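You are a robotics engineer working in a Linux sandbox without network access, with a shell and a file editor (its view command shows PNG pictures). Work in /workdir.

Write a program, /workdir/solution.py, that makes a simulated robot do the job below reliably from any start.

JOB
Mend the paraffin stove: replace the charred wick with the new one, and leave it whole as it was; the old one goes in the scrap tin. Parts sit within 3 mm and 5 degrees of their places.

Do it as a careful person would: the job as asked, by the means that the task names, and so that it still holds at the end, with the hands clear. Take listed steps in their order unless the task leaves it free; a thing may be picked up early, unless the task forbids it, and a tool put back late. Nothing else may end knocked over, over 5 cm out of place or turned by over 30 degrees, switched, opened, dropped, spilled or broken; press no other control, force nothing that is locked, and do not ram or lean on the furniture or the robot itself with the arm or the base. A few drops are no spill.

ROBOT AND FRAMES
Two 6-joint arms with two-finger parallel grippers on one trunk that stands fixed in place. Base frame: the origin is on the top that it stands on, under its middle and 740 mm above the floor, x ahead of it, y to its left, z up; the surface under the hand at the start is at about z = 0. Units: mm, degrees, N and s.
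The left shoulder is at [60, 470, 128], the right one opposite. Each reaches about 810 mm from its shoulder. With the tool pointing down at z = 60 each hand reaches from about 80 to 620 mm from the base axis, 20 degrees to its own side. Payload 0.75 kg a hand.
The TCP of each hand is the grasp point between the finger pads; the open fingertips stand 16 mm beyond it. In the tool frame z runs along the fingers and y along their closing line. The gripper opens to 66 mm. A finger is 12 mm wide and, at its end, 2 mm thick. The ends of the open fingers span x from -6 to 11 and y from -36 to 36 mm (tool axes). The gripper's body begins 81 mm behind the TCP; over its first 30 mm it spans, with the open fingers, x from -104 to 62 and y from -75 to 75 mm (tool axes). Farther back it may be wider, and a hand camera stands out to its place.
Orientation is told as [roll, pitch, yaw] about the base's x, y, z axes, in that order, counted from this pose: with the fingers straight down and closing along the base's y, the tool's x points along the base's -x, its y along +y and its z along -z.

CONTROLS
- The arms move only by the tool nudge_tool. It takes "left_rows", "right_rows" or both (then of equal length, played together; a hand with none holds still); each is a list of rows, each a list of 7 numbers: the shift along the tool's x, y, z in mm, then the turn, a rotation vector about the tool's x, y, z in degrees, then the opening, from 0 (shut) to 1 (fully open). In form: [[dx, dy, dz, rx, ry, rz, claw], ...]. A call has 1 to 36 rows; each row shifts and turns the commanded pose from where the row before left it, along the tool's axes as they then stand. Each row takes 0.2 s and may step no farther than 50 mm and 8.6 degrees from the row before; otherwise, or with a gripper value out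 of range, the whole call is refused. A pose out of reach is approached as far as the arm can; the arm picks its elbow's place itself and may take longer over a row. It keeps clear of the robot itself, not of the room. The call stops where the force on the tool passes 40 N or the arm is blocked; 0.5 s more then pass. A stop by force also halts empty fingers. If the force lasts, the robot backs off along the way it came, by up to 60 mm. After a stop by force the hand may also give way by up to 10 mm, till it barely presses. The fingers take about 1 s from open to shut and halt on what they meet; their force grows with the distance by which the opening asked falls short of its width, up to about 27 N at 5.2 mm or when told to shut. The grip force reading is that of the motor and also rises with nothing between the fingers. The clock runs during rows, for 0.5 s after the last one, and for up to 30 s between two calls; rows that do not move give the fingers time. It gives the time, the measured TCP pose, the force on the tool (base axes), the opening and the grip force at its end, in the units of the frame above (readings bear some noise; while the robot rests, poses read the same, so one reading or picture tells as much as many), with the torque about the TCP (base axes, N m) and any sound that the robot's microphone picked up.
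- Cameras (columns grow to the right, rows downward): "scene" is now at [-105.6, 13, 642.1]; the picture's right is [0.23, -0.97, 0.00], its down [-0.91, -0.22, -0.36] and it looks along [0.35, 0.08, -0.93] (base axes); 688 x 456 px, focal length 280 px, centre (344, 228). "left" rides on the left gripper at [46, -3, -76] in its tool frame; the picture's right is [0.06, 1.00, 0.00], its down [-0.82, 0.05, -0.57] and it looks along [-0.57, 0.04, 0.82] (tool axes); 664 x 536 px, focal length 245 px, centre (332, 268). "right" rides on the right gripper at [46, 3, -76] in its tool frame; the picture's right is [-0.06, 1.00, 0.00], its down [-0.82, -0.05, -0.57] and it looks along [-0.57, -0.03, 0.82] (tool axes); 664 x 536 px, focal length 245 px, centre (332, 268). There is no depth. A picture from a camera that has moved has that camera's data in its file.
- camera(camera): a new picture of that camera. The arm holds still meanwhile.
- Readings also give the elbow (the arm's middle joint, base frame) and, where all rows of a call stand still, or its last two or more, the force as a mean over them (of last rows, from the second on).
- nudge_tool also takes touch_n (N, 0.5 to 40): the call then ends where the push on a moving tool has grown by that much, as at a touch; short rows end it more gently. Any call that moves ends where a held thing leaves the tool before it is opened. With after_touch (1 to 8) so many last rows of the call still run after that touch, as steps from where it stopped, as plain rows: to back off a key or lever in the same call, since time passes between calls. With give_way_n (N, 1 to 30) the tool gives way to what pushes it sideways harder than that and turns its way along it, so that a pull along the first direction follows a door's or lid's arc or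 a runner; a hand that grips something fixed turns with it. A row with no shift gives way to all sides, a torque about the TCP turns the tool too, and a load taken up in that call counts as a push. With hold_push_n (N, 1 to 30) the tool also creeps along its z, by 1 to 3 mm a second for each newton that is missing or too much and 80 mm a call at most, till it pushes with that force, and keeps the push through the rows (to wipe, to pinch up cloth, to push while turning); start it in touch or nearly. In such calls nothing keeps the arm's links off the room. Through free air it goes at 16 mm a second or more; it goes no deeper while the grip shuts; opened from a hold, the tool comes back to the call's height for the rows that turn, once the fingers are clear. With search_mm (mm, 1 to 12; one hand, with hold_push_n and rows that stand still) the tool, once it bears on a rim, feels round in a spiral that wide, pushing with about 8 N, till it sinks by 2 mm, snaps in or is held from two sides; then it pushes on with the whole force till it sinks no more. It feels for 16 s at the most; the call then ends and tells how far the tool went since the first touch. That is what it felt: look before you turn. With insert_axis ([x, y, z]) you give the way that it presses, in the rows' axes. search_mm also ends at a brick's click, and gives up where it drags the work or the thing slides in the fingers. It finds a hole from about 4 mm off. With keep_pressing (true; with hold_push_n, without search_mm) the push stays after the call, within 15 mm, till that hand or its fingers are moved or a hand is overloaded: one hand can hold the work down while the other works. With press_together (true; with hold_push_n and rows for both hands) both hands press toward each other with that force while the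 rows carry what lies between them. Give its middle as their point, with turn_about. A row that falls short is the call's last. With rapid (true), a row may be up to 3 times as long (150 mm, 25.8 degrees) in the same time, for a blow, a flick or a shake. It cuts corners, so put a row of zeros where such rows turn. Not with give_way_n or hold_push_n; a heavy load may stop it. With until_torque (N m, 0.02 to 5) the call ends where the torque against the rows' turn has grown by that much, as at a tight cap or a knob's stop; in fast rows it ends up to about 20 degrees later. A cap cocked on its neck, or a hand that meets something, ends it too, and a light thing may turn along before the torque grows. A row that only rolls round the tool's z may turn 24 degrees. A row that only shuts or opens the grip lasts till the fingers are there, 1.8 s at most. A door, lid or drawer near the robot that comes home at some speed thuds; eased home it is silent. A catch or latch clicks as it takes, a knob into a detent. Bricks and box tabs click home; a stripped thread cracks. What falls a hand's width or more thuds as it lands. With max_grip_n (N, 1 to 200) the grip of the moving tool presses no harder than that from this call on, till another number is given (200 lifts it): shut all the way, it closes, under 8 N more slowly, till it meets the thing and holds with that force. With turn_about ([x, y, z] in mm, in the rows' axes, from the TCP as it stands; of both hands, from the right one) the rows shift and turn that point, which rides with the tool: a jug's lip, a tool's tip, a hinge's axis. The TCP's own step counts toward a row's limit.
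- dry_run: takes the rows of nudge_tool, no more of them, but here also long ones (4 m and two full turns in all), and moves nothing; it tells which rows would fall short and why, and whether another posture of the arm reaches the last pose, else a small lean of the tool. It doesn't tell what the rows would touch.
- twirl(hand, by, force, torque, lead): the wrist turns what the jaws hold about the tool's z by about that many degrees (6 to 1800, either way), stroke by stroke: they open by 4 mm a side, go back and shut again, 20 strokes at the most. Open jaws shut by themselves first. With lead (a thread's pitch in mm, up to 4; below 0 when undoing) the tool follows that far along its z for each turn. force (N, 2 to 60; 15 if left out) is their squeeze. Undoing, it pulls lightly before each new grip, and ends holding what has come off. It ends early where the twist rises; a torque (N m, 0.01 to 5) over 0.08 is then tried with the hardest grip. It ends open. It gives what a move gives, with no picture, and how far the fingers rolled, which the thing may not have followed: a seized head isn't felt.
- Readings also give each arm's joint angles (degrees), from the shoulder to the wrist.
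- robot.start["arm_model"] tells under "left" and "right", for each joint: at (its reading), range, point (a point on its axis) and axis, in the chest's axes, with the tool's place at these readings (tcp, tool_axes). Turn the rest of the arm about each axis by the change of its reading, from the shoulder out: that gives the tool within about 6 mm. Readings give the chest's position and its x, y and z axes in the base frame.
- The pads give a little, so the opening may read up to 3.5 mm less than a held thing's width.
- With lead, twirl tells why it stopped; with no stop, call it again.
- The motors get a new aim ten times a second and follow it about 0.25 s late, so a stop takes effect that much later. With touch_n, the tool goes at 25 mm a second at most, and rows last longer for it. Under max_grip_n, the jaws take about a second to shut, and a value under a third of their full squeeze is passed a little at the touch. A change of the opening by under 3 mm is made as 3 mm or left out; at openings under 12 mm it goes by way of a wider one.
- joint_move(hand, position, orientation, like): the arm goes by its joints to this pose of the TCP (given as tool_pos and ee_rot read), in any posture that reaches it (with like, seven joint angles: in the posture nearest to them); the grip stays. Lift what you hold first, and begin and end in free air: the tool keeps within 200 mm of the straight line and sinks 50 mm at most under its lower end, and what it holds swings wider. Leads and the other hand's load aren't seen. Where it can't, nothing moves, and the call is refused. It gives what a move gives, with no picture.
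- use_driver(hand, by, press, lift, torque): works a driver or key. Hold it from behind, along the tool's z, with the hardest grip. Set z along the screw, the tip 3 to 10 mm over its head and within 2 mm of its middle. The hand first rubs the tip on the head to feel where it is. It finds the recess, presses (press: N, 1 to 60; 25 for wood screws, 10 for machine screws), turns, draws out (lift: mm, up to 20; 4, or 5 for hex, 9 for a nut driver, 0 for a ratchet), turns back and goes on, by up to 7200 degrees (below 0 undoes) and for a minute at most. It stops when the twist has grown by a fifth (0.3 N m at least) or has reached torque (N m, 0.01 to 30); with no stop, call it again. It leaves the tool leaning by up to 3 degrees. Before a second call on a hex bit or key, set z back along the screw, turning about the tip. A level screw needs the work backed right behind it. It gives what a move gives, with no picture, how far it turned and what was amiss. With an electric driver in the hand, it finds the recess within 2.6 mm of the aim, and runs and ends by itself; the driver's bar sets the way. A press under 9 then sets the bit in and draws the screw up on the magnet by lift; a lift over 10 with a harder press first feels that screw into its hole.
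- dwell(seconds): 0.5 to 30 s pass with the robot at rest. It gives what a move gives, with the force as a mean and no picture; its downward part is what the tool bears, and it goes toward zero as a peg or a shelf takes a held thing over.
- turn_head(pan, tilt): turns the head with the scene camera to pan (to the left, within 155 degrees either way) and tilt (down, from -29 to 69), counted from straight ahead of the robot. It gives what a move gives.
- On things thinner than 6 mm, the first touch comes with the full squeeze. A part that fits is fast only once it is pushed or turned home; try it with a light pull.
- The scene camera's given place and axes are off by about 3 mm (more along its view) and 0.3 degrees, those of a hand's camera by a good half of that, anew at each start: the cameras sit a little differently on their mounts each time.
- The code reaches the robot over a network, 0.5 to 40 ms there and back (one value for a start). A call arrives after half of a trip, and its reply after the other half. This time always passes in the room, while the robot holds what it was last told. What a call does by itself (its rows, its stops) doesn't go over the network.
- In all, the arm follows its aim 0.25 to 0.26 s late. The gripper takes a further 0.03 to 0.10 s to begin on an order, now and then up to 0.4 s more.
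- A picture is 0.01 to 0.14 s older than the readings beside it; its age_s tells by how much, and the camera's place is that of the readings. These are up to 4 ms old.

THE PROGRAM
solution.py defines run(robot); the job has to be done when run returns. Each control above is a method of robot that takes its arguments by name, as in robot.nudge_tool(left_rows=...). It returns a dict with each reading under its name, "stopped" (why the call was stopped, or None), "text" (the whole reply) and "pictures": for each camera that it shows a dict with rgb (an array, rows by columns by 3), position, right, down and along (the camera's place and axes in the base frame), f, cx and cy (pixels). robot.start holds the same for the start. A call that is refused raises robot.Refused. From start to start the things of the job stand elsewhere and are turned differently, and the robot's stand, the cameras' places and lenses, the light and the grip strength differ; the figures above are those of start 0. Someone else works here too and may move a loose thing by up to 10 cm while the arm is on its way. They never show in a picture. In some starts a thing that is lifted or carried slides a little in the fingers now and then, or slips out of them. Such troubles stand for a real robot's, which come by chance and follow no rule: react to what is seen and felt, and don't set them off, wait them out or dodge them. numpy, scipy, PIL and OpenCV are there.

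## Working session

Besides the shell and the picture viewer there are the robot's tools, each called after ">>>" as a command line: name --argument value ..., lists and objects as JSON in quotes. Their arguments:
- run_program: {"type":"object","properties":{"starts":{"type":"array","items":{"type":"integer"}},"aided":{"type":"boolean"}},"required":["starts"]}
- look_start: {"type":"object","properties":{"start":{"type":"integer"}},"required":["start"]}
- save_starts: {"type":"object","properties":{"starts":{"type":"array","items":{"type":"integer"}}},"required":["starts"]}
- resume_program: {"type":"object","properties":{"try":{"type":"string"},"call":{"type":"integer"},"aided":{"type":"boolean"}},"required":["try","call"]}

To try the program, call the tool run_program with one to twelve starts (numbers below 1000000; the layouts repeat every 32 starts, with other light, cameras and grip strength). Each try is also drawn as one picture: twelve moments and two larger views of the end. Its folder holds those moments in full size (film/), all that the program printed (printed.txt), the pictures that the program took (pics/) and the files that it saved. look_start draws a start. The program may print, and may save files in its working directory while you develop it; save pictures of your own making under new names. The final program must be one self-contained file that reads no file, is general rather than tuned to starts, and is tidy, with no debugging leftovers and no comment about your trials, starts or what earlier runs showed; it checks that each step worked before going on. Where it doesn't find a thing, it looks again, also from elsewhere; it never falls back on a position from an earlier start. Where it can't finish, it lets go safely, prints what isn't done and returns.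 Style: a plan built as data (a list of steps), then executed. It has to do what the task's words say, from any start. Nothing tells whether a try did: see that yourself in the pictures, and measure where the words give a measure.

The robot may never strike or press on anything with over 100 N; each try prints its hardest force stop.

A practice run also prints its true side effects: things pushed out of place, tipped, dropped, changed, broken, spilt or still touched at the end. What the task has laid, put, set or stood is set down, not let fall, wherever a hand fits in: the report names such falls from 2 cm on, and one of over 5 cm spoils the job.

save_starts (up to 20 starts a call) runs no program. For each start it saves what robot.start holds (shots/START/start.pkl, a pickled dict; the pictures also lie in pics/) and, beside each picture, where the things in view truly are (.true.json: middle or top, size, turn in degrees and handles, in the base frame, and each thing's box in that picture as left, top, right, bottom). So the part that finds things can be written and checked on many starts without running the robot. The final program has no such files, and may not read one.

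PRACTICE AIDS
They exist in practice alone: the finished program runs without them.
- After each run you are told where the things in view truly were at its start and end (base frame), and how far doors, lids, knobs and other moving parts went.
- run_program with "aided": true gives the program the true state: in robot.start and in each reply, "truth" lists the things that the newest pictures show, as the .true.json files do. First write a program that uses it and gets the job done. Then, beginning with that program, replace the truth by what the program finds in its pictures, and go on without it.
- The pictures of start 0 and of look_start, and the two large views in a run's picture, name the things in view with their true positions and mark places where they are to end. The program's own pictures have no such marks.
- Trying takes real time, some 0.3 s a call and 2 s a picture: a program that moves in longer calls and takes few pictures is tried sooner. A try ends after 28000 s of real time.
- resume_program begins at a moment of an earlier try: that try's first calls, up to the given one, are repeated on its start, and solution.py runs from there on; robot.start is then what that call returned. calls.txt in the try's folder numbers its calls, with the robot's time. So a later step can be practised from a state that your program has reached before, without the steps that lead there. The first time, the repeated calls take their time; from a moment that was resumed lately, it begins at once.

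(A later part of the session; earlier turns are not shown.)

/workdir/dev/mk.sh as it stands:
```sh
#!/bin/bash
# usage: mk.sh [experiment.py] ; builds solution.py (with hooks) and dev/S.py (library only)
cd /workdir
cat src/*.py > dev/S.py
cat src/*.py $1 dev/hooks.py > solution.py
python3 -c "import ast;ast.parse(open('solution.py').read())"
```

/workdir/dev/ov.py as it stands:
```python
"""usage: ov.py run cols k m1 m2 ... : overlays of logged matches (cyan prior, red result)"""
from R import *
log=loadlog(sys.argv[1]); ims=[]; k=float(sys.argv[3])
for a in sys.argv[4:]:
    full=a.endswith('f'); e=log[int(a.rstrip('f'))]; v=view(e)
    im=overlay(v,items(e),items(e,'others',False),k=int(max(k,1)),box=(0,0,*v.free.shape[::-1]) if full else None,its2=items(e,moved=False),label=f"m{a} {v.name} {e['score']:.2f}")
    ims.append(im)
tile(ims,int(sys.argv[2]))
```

```bash
cd /workdir && sed -n 248,335p runs/031*/debug.txt | cut -c1-200; echo ......; sed -n 742,842p runs/031*/debug.txt | cut -c1-200; cat dev/R.py
```

```text
## 238 harness: dropped outer flame tube [ 436. -199.   98.]
   238-239 r relax  pad [ 454.7 -262.8  109.9] lag [-0.1  0.   0.5] F [ 4.  0. -1.] gap 65.9 load [ 436.2 -198.9   97.9] tilt [ 15.7 -54.2] yaw -136
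## 240 the outer flame tube has slipped out
   240-241 r set_gap  pad [ 454.7 -262.8  109.9] lag [-0.1  0.   0.5] F [4. 1. 0.] gap 65.9
        T outer flame tube (471, -250, 30, 20, 90)
        m122 (242, 'right') OUT sc 0.35 seen 1.00 sur 20.2 rot 1.1 d [-15.22 -31.2    1.39]
   242-243 r set_gap  pad [ 454.8 -263.   112. ] lag [-0.2  0.   0.5] F [5. 0. 0.] gap 65.9
   243-244 r travel  pad [ 249.5 -419.9  337.4] lag [-1.5 -0.2 -2.1] F [ 1. -0. -6.] gap 65.9
        m123 (245, 'scene') TAN+COL+CHA sc 0.77 seen 0.82 sur 0.4 rot 0.1 d [-0.02  0.71  1.78]
        m124 (245, 'scene') LEA sc 0.92 seen 0.91 sur 0.4 rot 0.2 d [0.05 0.12 1.13]
        m125 (245, 'scene') TIN sc 0.73 seen 0.92 sur 0.0 rot 0.1 d [-0.01 -0.06  0.1 ]
        m126 (245, 'scene') WIC sc 0.70 seen 1.00 sur 0.0 rot 0.0 d [ 0.04 -0.1  -0.04]
        m127 (245, 'scene') DRU sc 0.71 seen 1.00 sur 1.1 rot 0.1 d [ 1.89  2.93 -0.29]
        m128 (245, 'scene') SUP sc 0.70 seen 1.00 sur 2.2 rot 0.6 d [-1.18  4.76  1.31]
        m129 (246, 'scene') OUT sc 0.31 seen 1.00 sur 0.1 rot 0.0 d [-1.22 -0.15  0.13]
== 246 outer flame tube->table right cost 5.2 lean 50 az -103 -78 from [ 481. -295.   30.] goal [ 410. -230.    0.] yaw 135
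   246-247 r travel  pad [ 459.8 -230.7   95.5] lag [ 0.7 -0.6  1.1] F [-9. -9. -1.] gap 65.9
        m130 (248, 'right') OUT sc 0.64 seen 1.00 sur 1.9 rot 0.7 d [4.32 2.58 0.25]
        m131 (248, 'right') OUT sc 0.64 seen 1.00 sur 0.0 rot 0.0 d [ 0.    0.05 -0.04]
        m132 (248, 'right') OUT sc 0.67 seen 1.00 sur 1.9 rot 0.9 d [-0.13 -1.13  0.49]
        m133 (248, 'right') OUT sc 0.64 seen 1.00 sur 0.0 rot 0.0 d [ 0.    0.05 -0.04]
   248-250 r settle  pad [ 461.9 -229.8   74.7] lag [0. 0. 0.] F [1. 2. 4.] gap 65.9
        m134 (251, 'right') OUT sc 0.65 seen 1.00 sur 0.5 rot 0.2 d [0.11 1.02 0.23]
        m135 (251, 'right') OUT sc 0.65 seen 1.00 sur 0.0 rot 0.1 d [-0.02  0.07 -0.08]
        m136 (251, 'right') OUT sc 0.70 seen 1.00 sur 7.7 rot 1.6 d [-1.32 -1.85  1.38]
        m137 (251, 'right') OUT sc 0.65 seen 1.00 sur 0.0 rot 0.1 d [-0.02  0.07 -0.08]
## 251 outer flame tube: it lies the other way round
   251-252 r relax  pad [ 462.1 -229.6   74.1] lag [ 0.2 -0.  -0.2] F [4. 5. 1.] gap 65.9
   253-254 r set_gap  pad [ 462.1 -229.6   74.1] lag [ 0.2 -0.  -0.2] F [5. 5. 1.] gap 65.9
   254-255 r travel  pad [ 251.1 -421.6  334.4] lag [-0.  -1.8 -5. ] F [ 1.  0. -5.] gap 65.9
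        m138 (256, 'scene') TAN+COL+CHA sc 0.76 seen 0.82 sur 0.4 rot 0.1 d [-0.01  0.71  1.7 ]
        m139 (256, 'scene') LEA sc 0.92 seen 0.91 sur 0.4 rot 0.2 d [0.06 0.19 1.03]
        m140 (256, 'scene') TIN sc 0.73 seen 0.92 sur 0.0 rot 0.1 d [-0.06 -0.04 -0.03]
        m141 (256, 'scene') WIC sc 0.70 seen 1.00 sur 0.0 rot 0.0 d [ 0.07 -0.12 -0.03]
        m142 (256, 'scene') DRU sc 0.71 seen 1.00 sur 1.1 rot 0.1 d [ 1.85  2.96 -0.34]
        m143 (256, 'scene') SUP sc 0.71 seen 1.00 sur 2.2 rot 0.6 d [-1.15  4.74  1.29]
== 256 outer flame tube->table right cost 5.2 lean 50 az 85 -78 from [ 456. -213.   31.] goal [ 410. -230.    0.] yaw 135
   256-257 r travel  pad [ 475.9 -277.7  100. ] lag [-2.5 -0.3  4.4] F [-11.  -1.  -1.] gap 65.9
        m144 (258, 'right') OUT sc 0.87 seen 0.98 sur 3.3 rot 0.5 d [-2.01  3.71 -1.48]
        m145 (258, 'right') OUT sc 0.87 seen 0.98 sur 0.0 rot 0.0 d [ 0.01  0.07 -0.05]
        m146 (258, 'right') OUT sc 0.90 seen 0.98 sur 0.1 rot 0.2 d [-0.02 -0.2   0.19]
        m147 (258, 'right') OUT sc 0.87 seen 0.98 sur 0.0 rot 0.0 d [ 0.01  0.07 -0.05]
## 258 outer flame tube: it lies the other way round
   258-259 r relax  pad [ 475.3 -278.   100. ] lag [-0.5  0.2  1.1] F [ 1.  0. -5.] gap 65.9
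   260-261 r set_gap  pad [ 475.2 -278.   100. ] lag [-0.6  0.2  1.1] F [ 2. -0. -5.] gap 65.9
   261-262 r travel  pad [ 247.8 -420.6  338.5] lag [-3.4 -1.  -0.9] F [ 0. -2. -6.] gap 65.9
        m148 (263, 'scene') TAN+COL+CHA sc 0.77 seen 0.82 sur 0.4 rot 0.1 d [0.01 0.75 1.68]
        m149 (263, 'scene') LEA sc 0.92 seen 0.91 sur 0.4 rot 0.2 d [0.06 0.24 0.94]
        m150 (263, 'scene') TIN sc 0.73 seen 0.92 sur 0.0 rot 0.1 d [ 0.   -0.07  0.1 ]
        m151 (263, 'scene') WIC sc 0.70 seen 1.00 sur 0.0 rot 0.0 d [ 0.06 -0.12 -0.02]
        m152 (263, 'scene') DRU sc 0.71 seen 1.00 sur 1.1 rot 0.1 d [ 1.86  2.91 -0.31]
        m153 (263, 'scene') SUP sc 0.70 seen 1.00 sur 2.2 rot 0.6 d [-1.17  4.79  1.28]
== 263 outer flame tube->table right cost 6.2 lean 50 az -102 -78 from [ 487. -295.   32.] goal [ 410. -230.    0.] yaw 135
   263-264 r travel  pad [ 463.9 -232.4  101.1] lag [-0.3 -1.6  4.1] F [ -8. -10.  -1.] gap 65.9
        m154 (265, 'right') OUT sc 0.61 seen 0.83 sur 0.2 rot 0.6 d [-1.19 -0.63 -1.01]
        m155 (265, 'right') OUT sc 0.61 seen 0.83 sur 0.0 rot 0.0 d [-0.   -0.01  0.  ]
        m156 (265, 'right') OUT sc 0.86 seen 0.84 sur 1.0 rot 0.4 d [-0.07 -0.4  -1.03]
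        m157 (265, 'right') OUT sc 0.61 seen 0.83 sur 0.0 rot 0.0 d [-0.   -0.01  0.  ]
## 265 outer flame tube: it lies the other way round
   265-266 r relax  pad [ 464.8 -232.8  106.3] lag [ 0.6 -0.3  3.1] F [-2. -4. -4.] gap 65.9
   267-268 r set_gap  pad [ 464.8 -232.8  106.4] lag [ 0.6 -0.3  3.2] F [-3. -4. -4.] gap 65.9
   268-269 r travel  pad [ 251.7 -422.9  337. ] lag [ 0.6 -3.1 -2.4] F [ 0.  0. -6.] gap 65.9
        m158 (270, 'scene') TAN+COL+CHA sc 0.76 seen 0.82 sur 0.4 rot 0.1 d [-0.02  0.69  1.75]
        m159 (270, 'scene') LEA sc 0.93 seen 0.91 sur 0.5 rot 0.2 d [0.03 0.31 0.87]
        m160 (270, 'scene') TIN sc 0.72 seen 0.92 sur 0.0 rot 0.1 d [-0.07 -0.07 -0.01]
        m161 (270, 'scene') WIC sc 0.71 seen 1.00 sur 0.0 rot 0.0 d [ 0.08 -0.12  0.02]
        m162 (270, 'scene') DRU sc 0.72 seen 1.00 sur 1.2 rot 0.1 d [ 1.9   3.02 -0.33]
        m163 (270, 'scene') SUP sc 0.71 seen 1.00 sur 2.1 rot 0.6 d [-1.15  4.69  1.23]
== 270 outer flame tube->table right cost 5.8 lean 50 az -94 101 from [ 457. -213.   32.] goal [ 410. -230.    0.] yaw 135
   270-271 r travel  pad [ 477.6 -275.5  102.8] lag [-1.7  1.8  5.7] F [-10.  -1.   1.] gap 65.9
        m164 (272, 'right') OUT sc 0.82 seen 1.00 sur 1.0 rot 0.7 d [ 1.04 -0.33 -2.06]
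        m165 (272, 'right') OUT sc 0.82 seen 1.00 sur 0.0 rot 0.0 d [ 0.    0.   -0.06]
        m166 (272, 'right') OUT sc 0.85 seen 1.00 sur 0.1 rot 0.2 d [-0.1   0.07 -0.29]
        m167 (272, 'right') OUT sc 0.82 seen 1.00 sur 0.0 rot 0.0 d [ 0.    0.   -0.06]
   272-274 r settle  pad [ 481.5 -276.5   77.1] lag [0. 0. 0.] F [ 1. -0.  3.] gap 65.9
        m168 (275, 'right') OUT sc 0.82 seen 1.00 sur 3.1 rot 1.6 d [ 0.05 -0.96 -0.14]
        m169 (275, 'right') OUT sc 0.83 seen 1.00 sur 0.4 rot 0.6 d [0.02 0.27 0.01]
        m170 (275, 'right') OUT sc 0.80 seen 1.00 sur 0.0 rot 0.1 d [-0.04  0.    0.08]
        m171 (275, 'right') OUT sc 0.83 seen 1.00 sur 0.4 rot 0.6 d [0.02 0.27 0.01]
   275-280 r creep True pad [ 479.2 -277.2   31.2] lag [-2.6 -0.3 -2.7] F [-11.  -1.   2.] gap 65.9
        m172 (281, 'right') OUT sc 0.76 seen 0.91 sur 7.9 rot 2.2 d [0.45 0.79 0.08]
   282-283 r set_gap  pad [ 481.  -277.6   34.3] lag [ 0.2 -0.5  0.1] F [4. 1. 0.] gap 58.0
   283-289 r slide True pad [ 479.8 -276.6   86.7] lag [ 0.4 -1.2  1. ] F [ 1.  1. -6.] gap 58.0 load [ 457.4 -212.1   85.1] tilt [ 18.6 -54.2] yaw -71
        T outer flame tube (471, -249, 82, 21, 90)
        m173 (290, 'right') OUT sc 0.84 seen 0.86 sur 0.1 rot 0.2 d [0.35 0.25 0.33]
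   289-290 r sight_load  pad [ 479.8 -276.6   86.8] lag [ 0.4 -1.2  1. ] F [ 1.  1. -6.] gap 58.0 load [ 457.9 -212.2   84.8] tilt [ 18.5 -54.2] yaw -71
   290-292 r travel  pad [ 411.9 -230.4  106. ] lag [0.6 0.7 8.1] F [-12.  -3.  -1.] gap 58.0 load [ 412.6 -229.1   38. ] tilt [-1.5 -0.2] yaw 135
        T outer flame tube (410, -225, 80, -55, 1)
......
## 645 harness: dropped collar [ 477. -384.  104.]
   645-646 r relax  pad [ 436.6 -376.9  111.3] lag [ 0.   0.3 -0.3] F [ 5.  5. -2.] gap 65.9 load [ 476.6 -383.3  103.7] tilt [-55.7   8.9] yaw 113
## 647 the collar has slipped out
   647-648 r set_gap  pad [ 436.6 -376.8  111.3] lag [ 0.   0.4 -0.3] F [ 4.  5. -2.] gap 65.9
        T wick collar (416, -416, 29, -100, 90)
        m397 (649, 'right') COL sc 0.16 seen 1.00 sur 0.0 rot 0.1 d [1.05 1.04 0.19]
   649-650 r set_gap  pad [ 437.  -377.   113.6] lag [ 0.   0.4 -0.3] F [ 5.  5. -2.] gap 65.9
   650-652 r travel  pad [ 250.9 -420.8  337.5] lag [-0.1 -1.1 -1.9] F [ 1. -0. -6.] gap 65.9
        m398 (653, 'scene') TAN+CHA sc 0.75 seen 1.00 sur 0.5 rot 0.0 d [0.07 1.04 2.08]
        m399 (653, 'scene') LEA sc 0.93 seen 0.91 sur 0.5 rot 0.2 d [0.   0.35 0.81]
        m400 (653, 'scene') TIN sc 0.72 seen 0.92 sur 0.0 rot 0.1 d [-0.01 -0.07  0.09]
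        m401 (653, 'scene') WIC sc 0.70 seen 1.00 sur 0.0 rot 0.0 d [ 0.06 -0.12 -0.01]
        m402 (653, 'scene') INN sc 0.61 seen 0.95 sur 0.5 rot 0.0 d [1.02 2.38 0.05]
        m403 (653, 'scene') OUT sc 0.65 seen 1.00 sur 0.7 rot 0.0 d [0.75 2.75 0.67]
        m404 (653, 'scene') DRU sc 0.71 seen 1.00 sur 1.1 rot 0.1 d [ 1.85  2.91 -0.29]
        m405 (653, 'scene') SUP sc 0.71 seen 1.00 sur 2.2 rot 0.6 d [-1.23  4.73  1.27]
        m406 (654, 'scene') COL sc 0.19 seen 1.00 sur 0.0 rot 0.0 d [ 0.25  0.16 -0.14]
== 654 collar->table right cost 5.7 lean 55 az -10 83 from [ 387. -418.   30.] goal [ 530. -270.    0.] yaw 105
   654-655 r travel  pad [ 428.  -418.3   96.8] lag [-0.6  0.8  2.6] F [-12.  -1.  -1.] gap 65.9
        m407 (656, 'right') COL sc 0.34 seen 1.00 sur 1.0 rot 9.2 d [0.25 3.2  0.21]
        m408 (656, 'right') COL sc 0.34 seen 1.00 sur 0.0 rot 0.0 d [0.02 0.   0.09]
## 656 collar: it isn't in its place
   656-657 r relax  pad [ 427.8 -417.7   98. ] lag [-0.1  0.6  0.8] F [ 2.  0. -4.] gap 65.9
   658-659 r set_gap  pad [ 427.8 -417.7   98. ] lag [-0.1  0.6  0.8] F [ 2. -0. -4.] gap 65.9
   659-660 r travel  pad [ 249.7 -419.9  338.2] lag [-1.5 -0.2 -1.3] F [ 1.  0. -6.] gap 65.9
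        m409 (661, 'scene') TAN+CHA sc 0.75 seen 1.00 sur 0.5 rot 0.0 d [0.06 1.07 2.16]
        m410 (661, 'scene') LEA sc 0.93 seen 0.91 sur 0.5 rot 0.2 d [0.03 0.33 0.82]
        m411 (661, 'scene') TIN sc 0.73 seen 0.92 sur 0.0 rot 0.0 d [ 0.02 -0.13  0.17]
        m412 (661, 'scene') WIC sc 0.69 seen 1.00 sur 0.0 rot 0.0 d [ 0.09 -0.11 -0.02]
        m413 (661, 'scene') INN sc 0.61 seen 0.95 sur 0.5 rot 0.0 d [0.96 2.37 0.03]
        m414 (661, 'scene') OUT sc 0.65 seen 1.00 sur 0.7 rot 0.0 d [0.71 2.86 0.67]
        m415 (661, 'scene') DRU sc 0.71 seen 1.00 sur 1.1 rot 0.1 d [ 1.88  2.92 -0.31]
        m416 (661, 'scene') SUP sc 0.71 seen 1.00 sur 2.2 rot 0.7 d [-1.16  4.72  1.3 ]
        m417 (662, 'scene') COL sc 0.60 seen 1.00 sur 0.4 rot 0.2 d [-1.67  1.14  1.13]
== 662 collar->table right cost 6.7 lean 55 az -10 83 from [ 387. -418.   30.] goal [ 530. -270.    0.] yaw 105
   662-663 r travel  pad [ 428.6 -420.3   99.1] lag [-0.2 -0.7  4.9] F [-11.  -0.  -1.] gap 65.9
        m418 (664, 'right') COL sc 0.36 seen 1.00 sur 1.1 rot 8.7 d [ 0.44  3.02 -0.61]
        m419 (664, 'right') COL sc 0.37 seen 1.00 sur 0.1 rot 0.1 d [0.04 0.   0.28]
## 664 collar: it isn't in its place
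   664-665 r relax  pad [ 429.1 -420.5  100.1] lag [ 0.7 -0.2  1.3] F [ 3.  1. -4.] gap 65.9
   666-667 r set_gap  pad [ 429.1 -420.6  100.1] lag [ 0.7 -0.3  1.3] F [ 2.  1. -4.] gap 65.9
   667-668 r travel  pad [ 248.9 -420.7  341.2] lag [-2.2 -0.9  1.7] F [ 1. -2. -6.] gap 65.9
        m420 (669, 'scene') TAN+CHA sc 0.74 seen 1.00 sur 0.5 rot 0.0 d [0.06 1.06 2.14]
        m421 (669, 'scene') LEA sc 0.93 seen 0.91 sur 0.4 rot 0.2 d [0.04 0.26 0.95]
        m422 (669, 'scene') TIN sc 0.73 seen 0.92 sur 0.0 rot 0.1 d [-0.09 -0.09  0.03]
        m423 (669, 'scene') WIC sc 0.71 seen 1.00 sur 0.0 rot 0.0 d [ 0.03 -0.12  0.01]
        m424 (669, 'scene') INN sc 0.61 seen 0.95 sur 0.5 rot 0.0 d [1.01 2.35 0.04]
        m425 (669, 'scene') OUT sc 0.64 seen 1.00 sur 0.7 rot 0.0 d [0.68 2.74 0.67]
        m426 (669, 'scene') DRU sc 0.72 seen 1.00 sur 1.2 rot 0.1 d [ 1.87  3.   -0.43]
        m427 (669, 'scene') SUP sc 0.71 seen 1.00 sur 2.2 rot 0.7 d [-1.1   4.74  1.29]
        m428 (670, 'scene') COL sc 0.63 seen 1.00 sur 0.6 rot 0.2 d [-1.98  1.4   1.37]
== 670 collar->table right cost 7.7 lean 55 az -10 83 from [ 387. -418.   30.] goal [ 530. -270.    0.] yaw 105
   670-671 r travel  pad [ 428.9 -420.5   99.5] lag [ 0.4 -1.1  5.4] F [-11.  -1.  -1.] gap 65.9
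        m429 (672, 'right') COL sc 0.34 seen 1.00 sur 1.0 rot 9.2 d [0.63 2.89 0.03]
        m430 (672, 'right') COL sc 0.35 seen 1.00 sur 0.0 rot 0.0 d [0.01 0.01 0.02]
## 672 collar: it isn't in its place
   672-673 r relax  pad [ 429.6 -420.5  100.8] lag [ 0.8 -0.   1.3] F [ 3.  0. -4.] gap 65.9
   674-675 r set_gap  pad [ 429.6 -420.5  100.9] lag [ 0.8 -0.   1.4] F [ 2.  0. -4.] gap 65.9
   675-676 r travel  pad [ 248.4 -421.8  339.4] lag [-2.8 -2.  -0.1] F [ 1. -1. -4.] gap 65.9
        m431 (677, 'scene') TAN+CHA sc 0.75 seen 1.00 sur 0.5 rot 0.0 d [0.02 1.03 2.22]
        m432 (677, 'scene') LEA sc 0.93 seen 0.91 sur 0.5 rot 0.2 d [0.04 0.36 0.76]
        m433 (677, 'scene') TIN sc 0.72 seen 0.92 sur 0.0 rot 0.1 d [-0.08 -0.09  0.04]
        m434 (677, 'scene') WIC sc 0.70 seen 1.00 sur 0.0 rot 0.0 d [ 0.06 -0.08 -0.04]
        m435 (677, 'scene') INN sc 0.61 seen 0.95 sur 0.6 rot 0.0 d [1.01 2.4  0.05]
        m436 (677, 'scene') OUT sc 0.64 seen 1.00 sur 0.7 rot 0.0 d [0.7  2.78 0.69]
        m437 (677, 'scene') DRU sc 0.71 seen 1.00 sur 1.1 rot 0.1 d [ 1.87  3.   -0.34]
        m438 (677, 'scene') SUP sc 0.71 seen 1.00 sur 2.2 rot 0.7 d [-1.16  4.74  1.28]
        m439 (678, 'scene') COL sc 0.63 seen 1.00 sur 0.5 rot 0.2 d [-1.89  1.06  1.23]
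== 678 collar->table right cost 8.7 lean 55 az -9 83 from [ 387. -418.   30.] goal [ 530. -270.    0.] yaw 105
   678-679 r travel  pad [ 430.3 -417.9   99.8] lag [1.5 1.5 5.7] F [-12.  -1.  -1.] gap 65.9
        m440 (680, 'right') COL sc 0.37 seen 1.00 sur 1.3 rot 9.7 d [ 0.92  2.47 -0.62]
        m441 (680, 'right') COL sc 0.37 seen 1.00 sur 0.1 rot 0.1 d [-0.03 -0.01 -0.33]
## 680 collar: it isn't in its place
   680-681 r relax  pad [ 431.6 -417.   101.8] lag [1.4 0.9 2.2] F [-2. -1. -5.] gap 65.9
   682-683 r set_gap  pad [ 431.6 -417.   101.9] lag [1.4 0.9 2.3] F [-2. -1. -5.] gap 65.9
   683-684 r travel  pad [ 247.9 -419.7  339.1] lag [-3.2  0.1 -0.4] F [ 0. -1. -4.] gap 65.9
        m442 (685, 'scene') TAN+CHA sc 0.75 seen 1.00 sur 0.5 rot 0.0 d [0.05 1.04 2.11]
        m443 (685, 'scene') LEA sc 0.93 seen 0.91 sur 0.5 rot 0.2 d [0.06 0.27 0.89]
        m444 (685, 'scene') TIN sc 0.73 seen 0.92 sur 0.0 rot 0.1 d [-0.07 -0.05  0.01]
        m445 (685, 'scene') WIC sc 0.69 seen 1.00 sur 0.0 rot 0.0 d [ 0.07 -0.09 -0.04]
        m446 (685, 'scene') INN sc 0.61 seen 0.95 sur 0.6 rot 0.0 d [1.   2.42 0.04]
        m447 (685, 'scene') OUT sc 0.64 seen 1.00 sur 0.7 rot 0.0 d [0.72 2.79 0.65]
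        m448 (685, 'scene') DRU sc 0.72 seen 1.00 sur 1.1 rot 0.1 d [ 1.84  2.98 -0.41]
        m449 (685, 'scene') SUP sc 0.71 seen 1.00 sur 2.1 rot 0.7 d [-1.12  4.73  1.25]
        m450 (686, 'scene') COL sc 0.61 seen 1.00 sur 0.6 rot 0.2 d [-1.96  1.15  1.3 ]
== 686 collar->table right cost 8.4 lean 45 az -22 -46 from [ 438. -425.   30.] goal [ 420. -360.    0.] yaw 150
   686-687 r travel  pad [ 401.6 -415.8  101.9] lag [5.  0.7 7.6] F [1. 1. 5.] gap 65.9
        m451 (688, 'right') COL sc 0.87 seen 0.88 sur 1.0 rot 1.1 d [2.5  1.73 3.83]
        m452 (688, 'right') COL sc 0.87 seen 0.88 sur 0.0 rot 0.0 d [ 0.    0.02 -0.01]
        m453 (688, 'right') COL sc 0.38 seen 0.80 sur 5.1 rot 1.1 d [-0.21 -1.55 -1.74]
        m454 (688, 'right') COL sc 0.87 seen 0.88 sur 0.0 rot 0.0 d [ 0.    0.02 -0.01]
   688-693 r settle  pad [ 399.9 -416.1   75.8] lag [0. 0. 0.] F [ 2.  3. -3.] gap 65.9
        m455 (694, 'right') COL sc 0.81 seen 1.00 sur 0.1 rot 0.1 d [-0.3   0.33  0.65]
        m456 (694, 'right') COL sc 0.81 seen 1.00 sur 0.0 rot 0.0 d [-0.01  0.    0.  ]
        m457 (694, 'right') COL sc 0.35 seen 1.00 sur 4.1 rot 1.5 d [-0.15 -1.51 -0.47]
        m458 (694, 'right') COL sc 0.81 seen 1.00 sur 0.0 rot 0.0 d [-0.01  0.    0.  ]
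   694-699 r creep True pad [ 400.5 -417.5   29.5] lag [-0.5 -0.2 -0.8] F [-5. -4.  2.] gap 65.9
        m459 (700, 'right') COL sc 0.85 seen 0.99 sur 0.2 rot 0.3 d [-0.47 -0.04 -0.01]
   701-702 r set_gap  pad [ 401.2 -415.3   30.4] lag [-0.   0.8  0.5] F [ 2.  2. -0.] gap 50.1
   702-708 r slide True pad [ 401.4 -415.9   80.9] lag [-0.2  1.6 -0.7] F [ 0.  1. -6.] gap 50.1 load [ 441.9 -425.    80.5] tilt [-56.2  10.9] yaw 169
        T wick collar (417, -416, 80, -101, 90)
"""dev tools on the current API: logs, overlays, bundle adjustment"""
import sys,glob,json,pickle,cv2,numpy as np
sys.path.insert(0,'/workdir/dev')
import S as lib
from S import *
import scipy.sparse as sp
np.set_printoptions(precision=2,suppress=True,linewidth=200)
def rundir(n): return glob.glob(f'/workdir/runs/{n}*')[0]
def loadpic(b):
    j=json.load(open(b+'.json')); j['rgb']=cv2.imread(b+'.png')[:,:,::-1].copy(); return j
def loadlog(n):
    d=rundir(n); log=pickle.load(open(d+'/log.pkl','rb'))
    fs=sorted(glob.glob(d+'/pics/*.png')); sums=[]
    for f in fs: sums.append(float(cv2.GaussianBlur(cv2.imread(f).astype(np.float32),(0,0),.8).sum(dtype=np.float64)))
    sums=np.array(sums)
    for e in log: e['file']=fs[int(np.argmin(abs(sums-e['sum'])))][:-4]
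    return log
def view(e):
    p=loadpic(e['file']); v=View(p); v.rgb=p['rgb']; v.name=e['file'].split('/')[-1]
    v.free=np.unpackbits(e['free'])[:v.free.size].reshape(v.free.shape).astype(bool); return v
def items(e,key='items',moved=True):
    return [(getattr(lib,n),(e['X'] if moved else np.eye(4))@T) for n,T in e[key] if n and hasattr(lib,n)]
def overlay(v,its,others=(),k=2,box=None,gamma=.7,pad=25,rot=True,its2=None,label=None):
    P,uv,nn=v.marks(its,others,3.)
    if box is None:
        box=(int(max(0,uv[:,0].min()-pad)),int(max(0,uv[:,1].min()-pad)),int(min(v.free.shape[1],uv[:,0].max()+pad)),int(min(v.free.shape[0],uv[:,1].max()+pad))) if len(uv) else (0,0,*v.free.shape[::-1])
    x0,y0,x1,y1=box
    im=(255*(v.rgb[y0:y1,x0:x1,::-1]/255.)**gamma).astype(np.uint8); im=cv2.resize(im,None,fx=k,fy=k,interpolation=cv2.INTER_CUBIC)
    for pts,c in ((v.marks(its2,others,3.)[1] if its2 else [],(255,255,0)),(uv,(0,0,255))):
        for u in pts:
            x,y=((u-[x0,y0]+.5)*k-.5).round().astype(int)
            if 0<=y<im.shape[0] and 0<=x<im.shape[1]: im[y:y+(k>2)+1,x:x+(k>2)+1]=c
    if rot and 'scene' not in v.name: im=cv2.rotate(im,cv2.ROTATE_180)
    cv2.putText(im,label or v.name,(3,14),0,.5,(0,255,255),1); return im
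def tile(ims,cols,out='/workdir/pics/a.png'):
    rows=[]
    for i in range(0,len(ims),cols):
        H=max(x.shape[0] for x in ims[i:i+cols]); rows.append(np.hstack([cv2.copyMakeBorder(x,0,H-x.shape[0],0,2,0) for x in ims[i:i+cols]]))
    W=max(r.shape[1] for r in rows); cv2.imwrite(out,np.vstack([cv2.copyMakeBorder(r,0,2,0,W-r.shape[1],0) for r in rows]))
def tagged(v,its,others):
    out=[]
    for m,(s,T) in enumerate(its):
        eye=inverse(T)[:3,3]; rows=s.round_outline(eye,3/v.focal); p,t=s.outline(eye,3/v.focal)
        tag=np.full((len(p),5),-1.); tag[:,0]=m; tag[:len(rows),1:]=rows[:,:4]; out.append((carry(T,p),t@T[:3,:3].T,tag))
    P,Tn,tag=(np.vstack(c) for c in zip(*out)); keep=v.shows(P)
    for s,T in [*its,*others]: keep[keep]=~s.hides(carry(inverse(T),P[keep]),inverse(T)[:3,3])
    P,Tn,tag=P[keep],Tn[keep],tag[keep]; uv=v.project(P); al=v.project(P+1e-3*Tn)-uv; al/=np.maximum(np.linalg.norm(al,axis=1),1e-12)[:,None]
    return P,uv,np.c_[-al[:,1],al[:,0]],tag
def ba(obs,sig,reaches=(5,4,3,3,2,2,2,2),ties=()):
    """obs: dicts(view, items, cov, others). sig: {shape: Kx2}. ties: (shape,i,shape,j,axis)"""
    off={};n=6*len(obs); v0={}
    for s in sig: s.corners=s.corners.copy(); off[s]=n; n+=s.corners.size; v0[s]=s.corners.copy()
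    for o in obs: o.setdefault('X',np.eye(4))
    for rc in reaches:
        data=[];tg=[]
        for k,o in enumerate(obs):
            its=cur(o); v=o['view']; P,uv,nn,tags=tagged(v,its,o.get('others',()))
            if len(P)<5: continue
            d,w=v.edges(uv,nn,rc); Jp=v.leverage(P,nn); g=Jp[:,3:]
            J=np.zeros((len(P),n)); J[:,6*k:6*k+6]=Jp; r=np.arange(len(P))
            for m,(s,T) in enumerate(its):
                if s not in off: continue
                sel=(tags[:,0]==m)&(tags[:,1]>=0); t=tags[sel]; gb=g[sel]@T[:3,:3]
                gr=gb[:,0]*np.cos(t[:,4])+gb[:,1]*np.sin(t[:,4]); gz=gb[:,2]
                for col,ww in ((1,1-t[:,3]),(2,t[:,3])):
                    i=off[s]+2*t[:,col].astype(int); np.add.at(J,(r[sel],i),gr*ww); np.add.at(J,(r[sel],i+1),gz*ww)
            data.append((sp.csr_matrix(J),d,w)); tg+=[(id(its[int(a)][0]),int(b),int(c)) for a,b,c in tags[:,:3]]
        J=sp.vstack([x[0] for x in data]); d=np.concatenate([x[1] for x in data]); w0=np.concatenate([x[2] for x in data])
        W=np.zeros((n,n)); x0=np.zeros(n)
        for k,o in enumerate(obs): W[6*k:6*k+6,6*k:6*k+6]=np.linalg.inv(o['cov']+spread(.005,.005)); x0[6*k:6*k+6]=untwist(o['X'])
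        for s in sig:
            i=np.arange(s.corners.size)+off[s]; W[i,i]=1/np.ravel(sig[s])**2; x0[i]=(s.corners-v0[s]).ravel()
        for s,i,s2,j,ax in ties:
            e=np.zeros(n); e[off[s]+2*i+ax]=1; e[off[s2]+2*j+ax]=-1; W+=1e4*np.outer(e,e)
        x=np.zeros(n)
        for _ in range(6):
            w=w0/(1+((d-J@x)/(.3*rc))**2)**2/max(.8,.3*rc)**2
            H=(J.T@sp.diags(w)@J).toarray()+W; x=np.linalg.solve(H,J.T@(w*d)-W@x0)
        for k,o in enumerate(obs): o['X']=twist(x[6*k:6*k+6])@o['X']
        for s in sig: s.corners+=x[off[s]:off[s]+s.corners.size].reshape(-1,2)
    sd=np.sqrt(np.diag(np.linalg.inv(H))); sc=w0*np.exp(-.5*((d-J@x)/.7)**2); print('score',sc.mean()); tg=np.array(tg)
    for s in sig:
        e=sd[off[s]:off[s]+s.corners.size].reshape(-1,2); mine=tg[:,0]==id(s)
        def q(i,j):
            m=mine&(tg[:,1]==i)&(tg[:,2]==j); return f'{sc[m].mean():.2f}/{m.sum()}' if m.any() else '-'
        print('  '.join(f'({a:.2f}~{c:.1f},{b:.2f}~{d_:.1f},{k:.0f})[{q(i,i)} {q(i,i+1)}]' for i,((a,b),(c,d_),k) in enumerate(zip(s.corners,e,s.kinds))))
def cur(o): return [(s,o['X']@T) for s,T in o['items']]
def sigma(s,v=2.): return np.where(s.kinds[:,None]>=0,v,.01)*np.ones((1,2))
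```

```bash
cd /workdir/dev && bash mk.sh dev/x0.py && python3 ov.py 031_start4 3 2 130 144 154 164 407 451
```

```text
(no output)
```

View /workdir/pics/a.png

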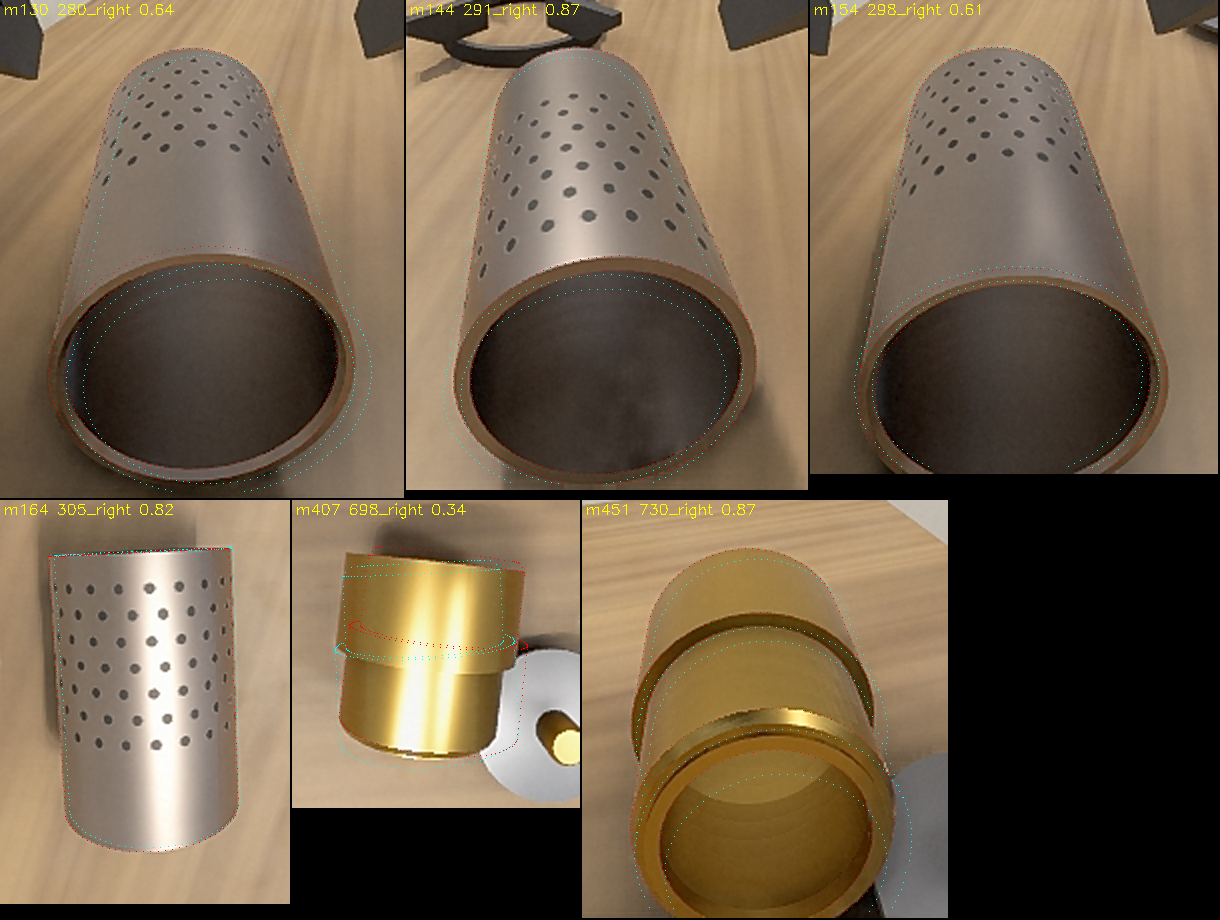

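```bash
cd /workdir && grep -n "right') INN\|left') WIC" runs/031*/debug.txt | awk -F: '$1>540' | cut -c1-140 | head -70
```

```text
545:        m287 (466, 'right') INN sc 0.20 seen 1.00 sur 0.6 rot 0.1 d [-4.97 -3.44  0.61]
558:        m296 (472, 'right') INN sc 0.80 seen 1.00 sur 1.1 rot 0.6 d [ 4.08  2.59 -0.59]
559:        m297 (472, 'right') INN sc 0.81 seen 1.00 sur 0.0 rot 0.1 d [ 0.03  0.04 -0.11]
560:        m298 (472, 'right') INN sc 0.82 seen 1.00 sur 0.5 rot 0.3 d [-0.02  0.76 -0.2 ]
561:        m299 (472, 'right') INN sc 0.81 seen 1.00 sur 0.0 rot 0.1 d [ 0.03  0.04 -0.11]
563:        m300 (476, 'right') INN sc 0.82 seen 1.00 sur 0.2 rot 0.2 d [ 0.26  0.22 -0.57]
564:        m301 (476, 'right') INN sc 0.92 seen 1.00 sur 1.5 rot 0.5 d [ 0.01 -0.25 -1.33]
565:        m302 (476, 'right') INN sc 0.83 seen 1.00 sur 0.6 rot 0.2 d [ 0.03  0.88 -0.23]
566:        m303 (476, 'right') INN sc 0.92 seen 1.00 sur 1.5 rot 0.5 d [ 0.01 -0.25 -1.33]
568:        m304 (481, 'right') INN sc 0.94 seen 0.89 sur 1.6 rot 0.2 d [-0.2  -0.17 -1.26]
572:        m305 (491, 'right') INN sc 0.92 seen 0.69 sur 0.7 rot 0.6 d [-0.38 -0.16 -0.25]
576:        m306 (493, 'right') INN sc 0.80 seen 0.69 sur 0.0 rot 0.2 d [-0.01 -0.06  0.29]
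592:        m314 (508, 'right') INN sc 0.72 seen 0.75 sur 2.4 rot 0.3 d [0.56 2.28 0.5 ]
604:        m323 (511, 'right') INN sc 0.87 seen 1.00 sur 5.1 rot 0.8 d [ 1.89  1.96 -1.51]
605:        m324 (511, 'right') INN sc 0.88 seen 1.00 sur 0.0 rot 0.1 d [ 0.04  0.11 -0.05]
607:        m325 (514, 'right') INN sc 0.88 seen 1.00 sur 0.8 rot 0.2 d [0.05 0.77 0.27]
608:        m326 (514, 'right') INN sc 0.88 seen 1.00 sur 0.0 rot 0.0 d [ 0.03  0.04 -0.01]
610:        m327 (519, 'right') INN sc 0.90 seen 1.00 sur 1.0 rot 0.2 d [-0.32  0.72  0.81]
614:        m328 (528, 'right') INN sc 0.89 seen 0.83 sur 0.6 rot 0.1 d [ 0.7  -0.42 -0.63]
623:        m329 (537, 'right') INN sc 0.32 seen 1.00 sur 10.2 rot 0.2 d [-26.14  -0.07   0.89]
636:        m338 (543, 'right') INN sc 0.77 seen 1.00 sur 1.1 rot 0.2 d [ 4.54 -2.97 -1.02]
637:        m339 (543, 'right') INN sc 0.77 seen 1.00 sur 0.0 rot 0.0 d [ 0.02 -0.   -0.08]
638:        m340 (543, 'right') INN sc 0.78 seen 1.00 sur 0.4 rot 0.5 d [-0.04 -0.06  0.42]
639:        m341 (543, 'right') INN sc 0.77 seen 1.00 sur 0.0 rot 0.0 d [ 0.02 -0.   -0.08]
641:        m342 (547, 'right') INN sc 0.78 seen 1.00 sur 0.1 rot 0.1 d [ 0.19 -0.25 -0.33]
642:        m343 (547, 'right') INN sc 0.78 seen 1.00 sur 0.0 rot 0.1 d [ 0.    0.   -0.04]
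643:        m344 (547, 'right') INN sc 0.75 seen 1.00 sur 0.0 rot 0.2 d [ 0.03 -0.06 -0.07]
644:        m345 (547, 'right') INN sc 0.78 seen 1.00 sur 0.0 rot 0.1 d [ 0.    0.   -0.04]
646:        m346 (552, 'right') INN sc 0.76 seen 1.00 sur 0.2 rot 0.1 d [ 0.9  -0.22 -0.13]
650:        m347 (560, 'right') INN sc 0.79 seen 0.89 sur 0.3 rot 0.3 d [ 0.24 -0.04  0.36]
654:        m348 (565, 'right') INN sc 0.80 seen 0.87 sur 4.7 rot 2.1 d [-0.14 -0.77  0.05]
670:        m356 (582, 'right') INN sc 0.90 seen 0.90 sur 3.0 rot 0.6 d [ 0.44 -2.2   0.02]
976:        m539 (808, 'left') WIC sc 0.84 seen 1.00 sur 3.9 rot 1.0 d [1.99 3.49 0.85]
977:        m540 (808, 'left') WIC sc 0.84 seen 1.00 sur 0.0 rot 0.2 d [ 0.11  0.06 -0.05]
979:        m541 (811, 'left') WIC sc 0.88 seen 1.00 sur 0.8 rot 0.3 d [ 0.3   0.38 -0.26]
980:        m542 (811, 'left') WIC sc 0.88 seen 1.00 sur 0.0 rot 0.1 d [ 0.05  0.01 -0.01]
982:        m543 (816, 'left') WIC sc 0.85 seen 1.00 sur 0.2 rot 0.1 d [ 0.37 -0.32 -0.13]
986:        m544 (821, 'left') WIC sc 0.87 seen 0.80 sur 0.1 rot 0.2 d [-0.07 -0.14  0.3 ]
995:        m545 (830, 'left') WIC sc 0.22 seen 1.00 sur 18.8 rot 0.3 d [ -2.6   34.35 -11.63]
1009:        m555 (836, 'left') WIC sc 0.71 seen 1.00 sur 2.4 rot 3.8 d [ 3.81 -1.25  2.21]
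1010:        m556 (836, 'left') WIC sc 0.71 seen 1.00 sur 0.0 rot 0.1 d [ 0.01 -0.13  0.2 ]
1011:        m557 (836, 'left') WIC sc 0.92 seen 1.00 sur 1.8 rot 1.3 d [-0.01 -0.02 -0.19]
1012:        m558 (836, 'left') WIC sc 0.71 seen 1.00 sur 0.0 rot 0.1 d [ 0.01 -0.13  0.2 ]
1027:        m567 (843, 'left') WIC sc 0.97 seen 1.00 sur 0.5 rot 0.5 d [-1.51 -0.75  1.33]
1028:        m568 (843, 'left') WIC sc 0.97 seen 1.00 sur 0.0 rot 0.1 d [-0.    0.01  0.08]
1029:        m569 (843, 'left') WIC sc 0.93 seen 1.00 sur 0.6 rot 0.7 d [ 0.05 -0.36 -0.28]
1030:        m570 (843, 'left') WIC sc 0.97 seen 1.00 sur 0.0 rot 0.1 d [-0.    0.01  0.08]
1032:        m571 (846, 'left') WIC sc 0.97 seen 1.00 sur 0.2 rot 0.2 d [-0.22 -0.04  0.58]
1033:        m572 (846, 'left') WIC sc 0.97 seen 1.00 sur 0.0 rot 0.1 d [0.   0.02 0.07]
1034:        m573 (846, 'left') WIC sc 0.90 seen 1.00 sur 0.7 rot 0.8 d [ 0.03 -0.4  -0.21]
1035:        m574 (846, 'left') WIC sc 0.97 seen 1.00 sur 0.0 rot 0.1 d [0.   0.02 0.07]
1037:        m575 (851, 'left') WIC sc 0.96 seen 1.00 sur 0.3 rot 0.2 d [-0.07 -0.3   0.53]
1041:        m576 (860, 'left') WIC sc 0.76 seen 0.90 sur 0.9 rot 1.0 d [ 1.18  0.51 -0.86]
1045:        m577 (862, 'left') WIC sc 0.86 seen 0.90 sur 2.0 rot 0.8 d [-0.3  -1.15  1.13]
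1062:        m586 (879, 'left') WIC sc 0.84 seen 0.94 sur 4.7 rot 0.6 d [ 0.55 -2.81 -1.78]
1075:        m596 (882, 'left') WIC sc 0.84 seen 1.00 sur 0.7 rot 0.3 d [ 0.38 -0.57  0.54]
1076:        m597 (882, 'left') WIC sc 0.84 seen 1.00 sur 0.0 rot 0.0 d [0.02 0.01 0.02]
1078:        m598 (888, 'left') WIC sc 0.86 seen 1.00 sur 0.7 rot 0.2 d [ 0.91 -0.16  0.67]
1079:        m599 (888, 'left') WIC sc 0.86 seen 1.00 sur 0.0 rot 0.0 d [0.02 0.01 0.02]
1081:        m600 (892, 'left') WIC sc 0.85 seen 1.00 sur 0.8 rot 0.2 d [ 0.22 -0.33  0.6 ]
1085:        m601 (897, 'left') WIC sc 0.84 seen 0.80 sur 0.1 rot 0.3 d [-0.22 -0.14 -0.03]
1094:        m602 (907, 'left') WIC sc 0.21 seen 1.00 sur 9.0 rot 0.3 d [-23.11  -6.96   7.17]
1108:        m612 (913, 'left') WIC sc 0.84 seen 1.00 sur 2.6 rot 6.1 d [ 1.32 -0.41 -2.34]
1109:        m613 (913, 'left') WIC sc 0.84 seen 1.00 sur 0.1 rot 0.2 d [ 0.02 -0.03 -0.28]
1110:        m614 (913, 'left') WIC sc 0.80 seen 1.00 sur 0.7 rot 0.5 d [-0.09 -0.25 -0.73]
1111:        m615 (913, 'left') WIC sc 0.84 seen 1.00 sur 0.1 rot 0.2 d [ 0.02 -0.03 -0.28]
1113:        m616 (917, 'left') WIC sc 0.88 seen 1.00 sur 0.8 rot 0.5 d [-0.27  0.38 -0.78]
1114:        m617 (917, 'left') WIC sc 0.88 seen 1.00 sur 0.0 rot 0.1 d [ 0.03  0.01 -0.05]
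1115:        m618 (917, 'left') WIC sc 0.81 seen 1.00 sur 0.6 rot 0.5 d [ 0.07 -0.22 -0.67]
1116:        m619 (917, 'left') WIC sc 0.88 seen 1.00 sur 0.0 rot 0.1 d [ 0.03  0.01 -0.05]
```

```bash
cd /workdir/dev && python3 ov.py 031_start4 4 2 296 323 338 342 356 555 567 612
```

```text
(no output)
```

View /workdir/pics/a.png

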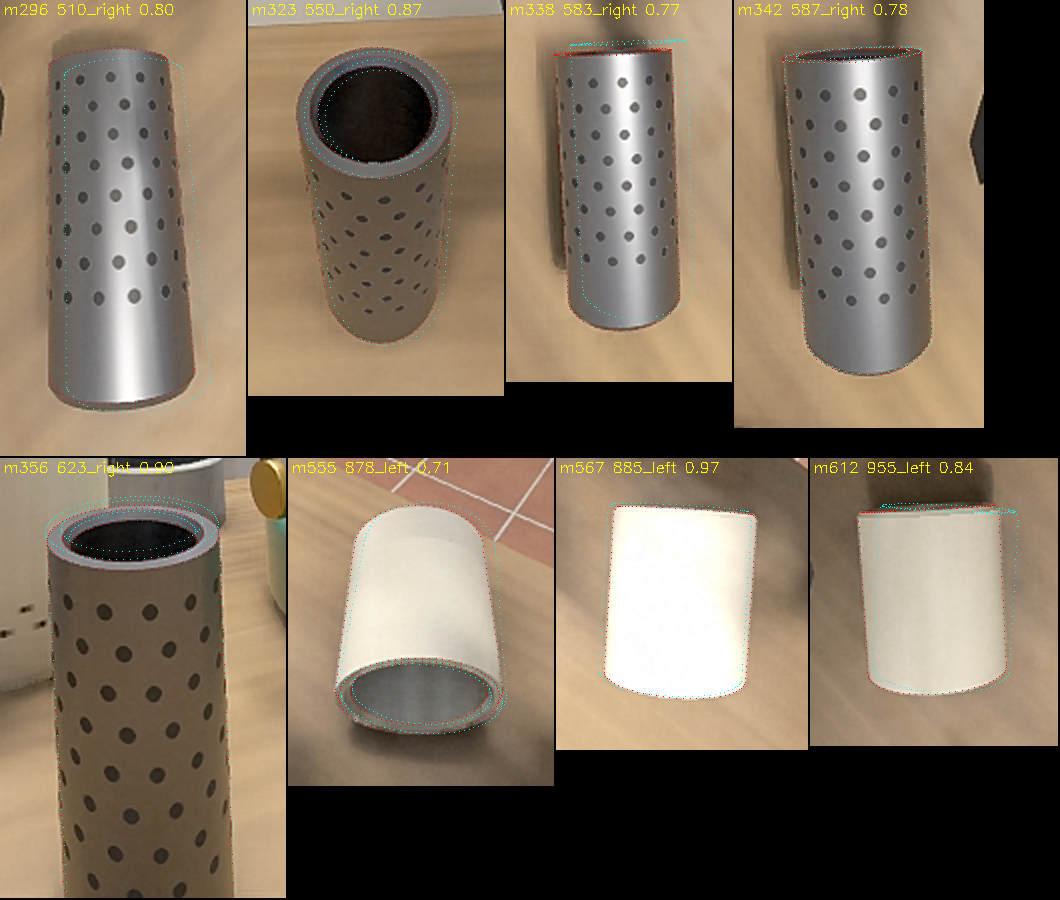

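```bash
cd /workdir && for d in runs/02[2-9]* runs/030*; do grep -H "slipped out" $d/printed.txt 2>/dev/null; done | cut -c1-120; for d in runs/02[7-9]* runs/030*; do grep -B3 "slipped out" $d/debug.txt 2>/dev/null | grep -v "^--" | cut -c1-170; done | head -80
```

```text
runs/025_start21/printed.txt:587 the drum has slipped out
runs/025_start28/printed.txt:237 the collar has slipped out
runs/028_start10255/printed.txt:619 the flame spreader has slipped out
runs/028_start10255/printed.txt:741 the pan support has slipped out
runs/029_start15380/printed.txt:232 the collar has slipped out
runs/029_start20506/printed.txt:572 the drum has slipped out
runs/029_start21531/printed.txt:162 the outer flame tube has slipped out
runs/029_start21531/printed.txt:390 the collar has slipped out
runs/029_start21531/printed.txt:689 the pan support has slipped out
runs/029_start22556/printed.txt:73 the drum has slipped out
runs/029_start22556/printed.txt:628 the flame spreader has slipped out
runs/030_start33089/printed.txt:515 the flame spreader has slipped out
## 617    !! call 617 stopped: stopped in row 1 (right hand): the held thing left the tool; the commanded pose is now the measured one
## 617 flame spreader: the right hand was stopped: stopped in row 1 (right hand): the held thing left the tool; the commanded pose is now the measured one
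   617-618 r relax  pad [ 511.8 -236.1   52.7] lag [ 0.3 -0.2 -0.1] F [11.  4. -2.] gap 0.0 load [ 512.2 -235.7   11.1] tilt [-0.4 -0.1] yaw -0
## 619 the flame spreader has slipped out
## 739    !! call 739 stopped: stopped in row 6 (right hand): the held thing left the tool; the commanded pose is now the measured one
## 739 pan support: the right hand was stopped: stopped in row 6 (right hand): the held thing left the tool; the commanded pose is now the measured one
   739-740 r relax  pad [409.8 -93.  143.3] lag [0.3 0.3 0.2] F [7. 7. 1.] gap 0.0 load [368.7 -52.9 113.6] tilt [-0.3 -0.1] yaw 0
## 741 the pan support has slipped out
## 230    !! call 230 stopped: stopped in row 3 (right hand): the held thing left the tool; the commanded pose is now the measured one
## 230 collar: the right hand was stopped: stopped in row 3 (right hand): the held thing left the tool; the commanded pose is now the measured one
   230-231 r relax  pad [169.   -0.3 171.6] lag [-0.2  0.4 -2.5] F [-1. -1.  2.] gap 0.0 load [171.1  -1.5 129.4] tilt [-0.1  0.3] yaw -0
## 232 the collar has slipped out
## 570    !! call 570 stopped: stopped in row 6 (left hand): the held thing left the tool; the commanded pose is now the measured one
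## 570 drum: the left hand was stopped: stopped in row 6 (left hand): the held thing left the tool; the commanded pose is now the measured one
   570-571 l relax  pad [237.  219.  247.5] lag [ 0. -0. -0.] F [ 1. -2.  0.] gap 0.0 load [200.9 206.9  87.3] tilt [ 0.4 -0. ] yaw 15
## 572 the drum has slipped out
## 160    !! call 160 stopped: stopped in row 1 (right hand): the held thing left the tool; the commanded pose is now the measured one
## 160 outer flame tube: the right hand was stopped: stopped in row 1 (right hand): the held thing left the tool; the commanded pose is now the measured one
   160-161 r relax  pad [165.6  94.4 267.9] lag [0.  0.1 0.1] F [-1. -3. -3.] gap 0.0 load [165.3  94.8 201.1] tilt [0.2 0.1] yaw -0
## 162 the outer flame tube has slipped out
## 388    !! call 388 stopped: stopped in row 7 (right hand): the held thing left the tool; the commanded pose is now the measured one
## 388 collar: the right hand was stopped: stopped in row 7 (right hand): the held thing left the tool; the commanded pose is now the measured one
   388-389 r relax  pad [ 343.4 -197.8  118.1] lag [ 0.5 -1.1 -0.8] F [ 6.  4. -0.] gap 0.0 load [ 343.1 -198.7   76. ] tilt [-0.2 -0. ] yaw -13
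## 390 the collar has slipped out
## 687    !! call 687 stopped: stopped in row 6 (right hand): the held thing left the tool; the commanded pose is now the measured one
## 687 pan support: the right hand was stopped: stopped in row 6 (right hand): the held thing left the tool; the commanded pose is now the measured one
   687-688 r relax  pad [ 408.8 -101.7  142. ] lag [-0.1  0.  -0.1] F [ 2.  4. -2.] gap 0.0 load [368.1 -61.  112.6] tilt [-0.1 -0.2] yaw -0
## 689 the pan support has slipped out
## 71    !! call 71 stopped: stopped in row 3 (left hand): the held thing left the tool; the commanded pose is now the measured one
## 71 drum: the left hand was stopped: stopped in row 3 (left hand): the held thing left the tool; the commanded pose is now the measured one
   71-72 l relax  pad [207.  102.1 332.8] lag [ 0.4 -0.   0.1] F [ 4. -8.  7.] gap 0.0 load [168.4 100.5 172.7] tilt [ 0.7 -0.5] yaw 0
## 73 the drum has slipped out
## 626    !! call 626 heard: thud
## 626 flame spreader: the right hand was stopped: stopped in row 14 (right hand): the held thing left the tool; the commanded pose is now the measured one
   626-627 r relax  pad [ 382.8 -126.   193.7] lag [ 0.4 -0.2  0.1] F [6. 7. 2.] gap 0.0 load [ 382.6 -126.4  167.7] tilt [-0.1  0.1] yaw -25
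## 628 the flame spreader has slipped out
## 513    !! call 513 stopped: stopped in row 5 (right hand): the held thing left the tool; the commanded pose is now the measured one
## 513 flame spreader: the right hand was stopped: stopped in row 5 (right hand): the held thing left the tool; the commanded pose is now the measured one
   513-514 r relax  pad [329.5 -89.6 122.9] lag [ 0.5 -0.5  0. ] F [ 3.  6. -0.] gap 0.0 load [329.3 -90.3  99.5] tilt [-0.1 -0. ] yaw -14
## 515 the flame spreader has slipped out
```

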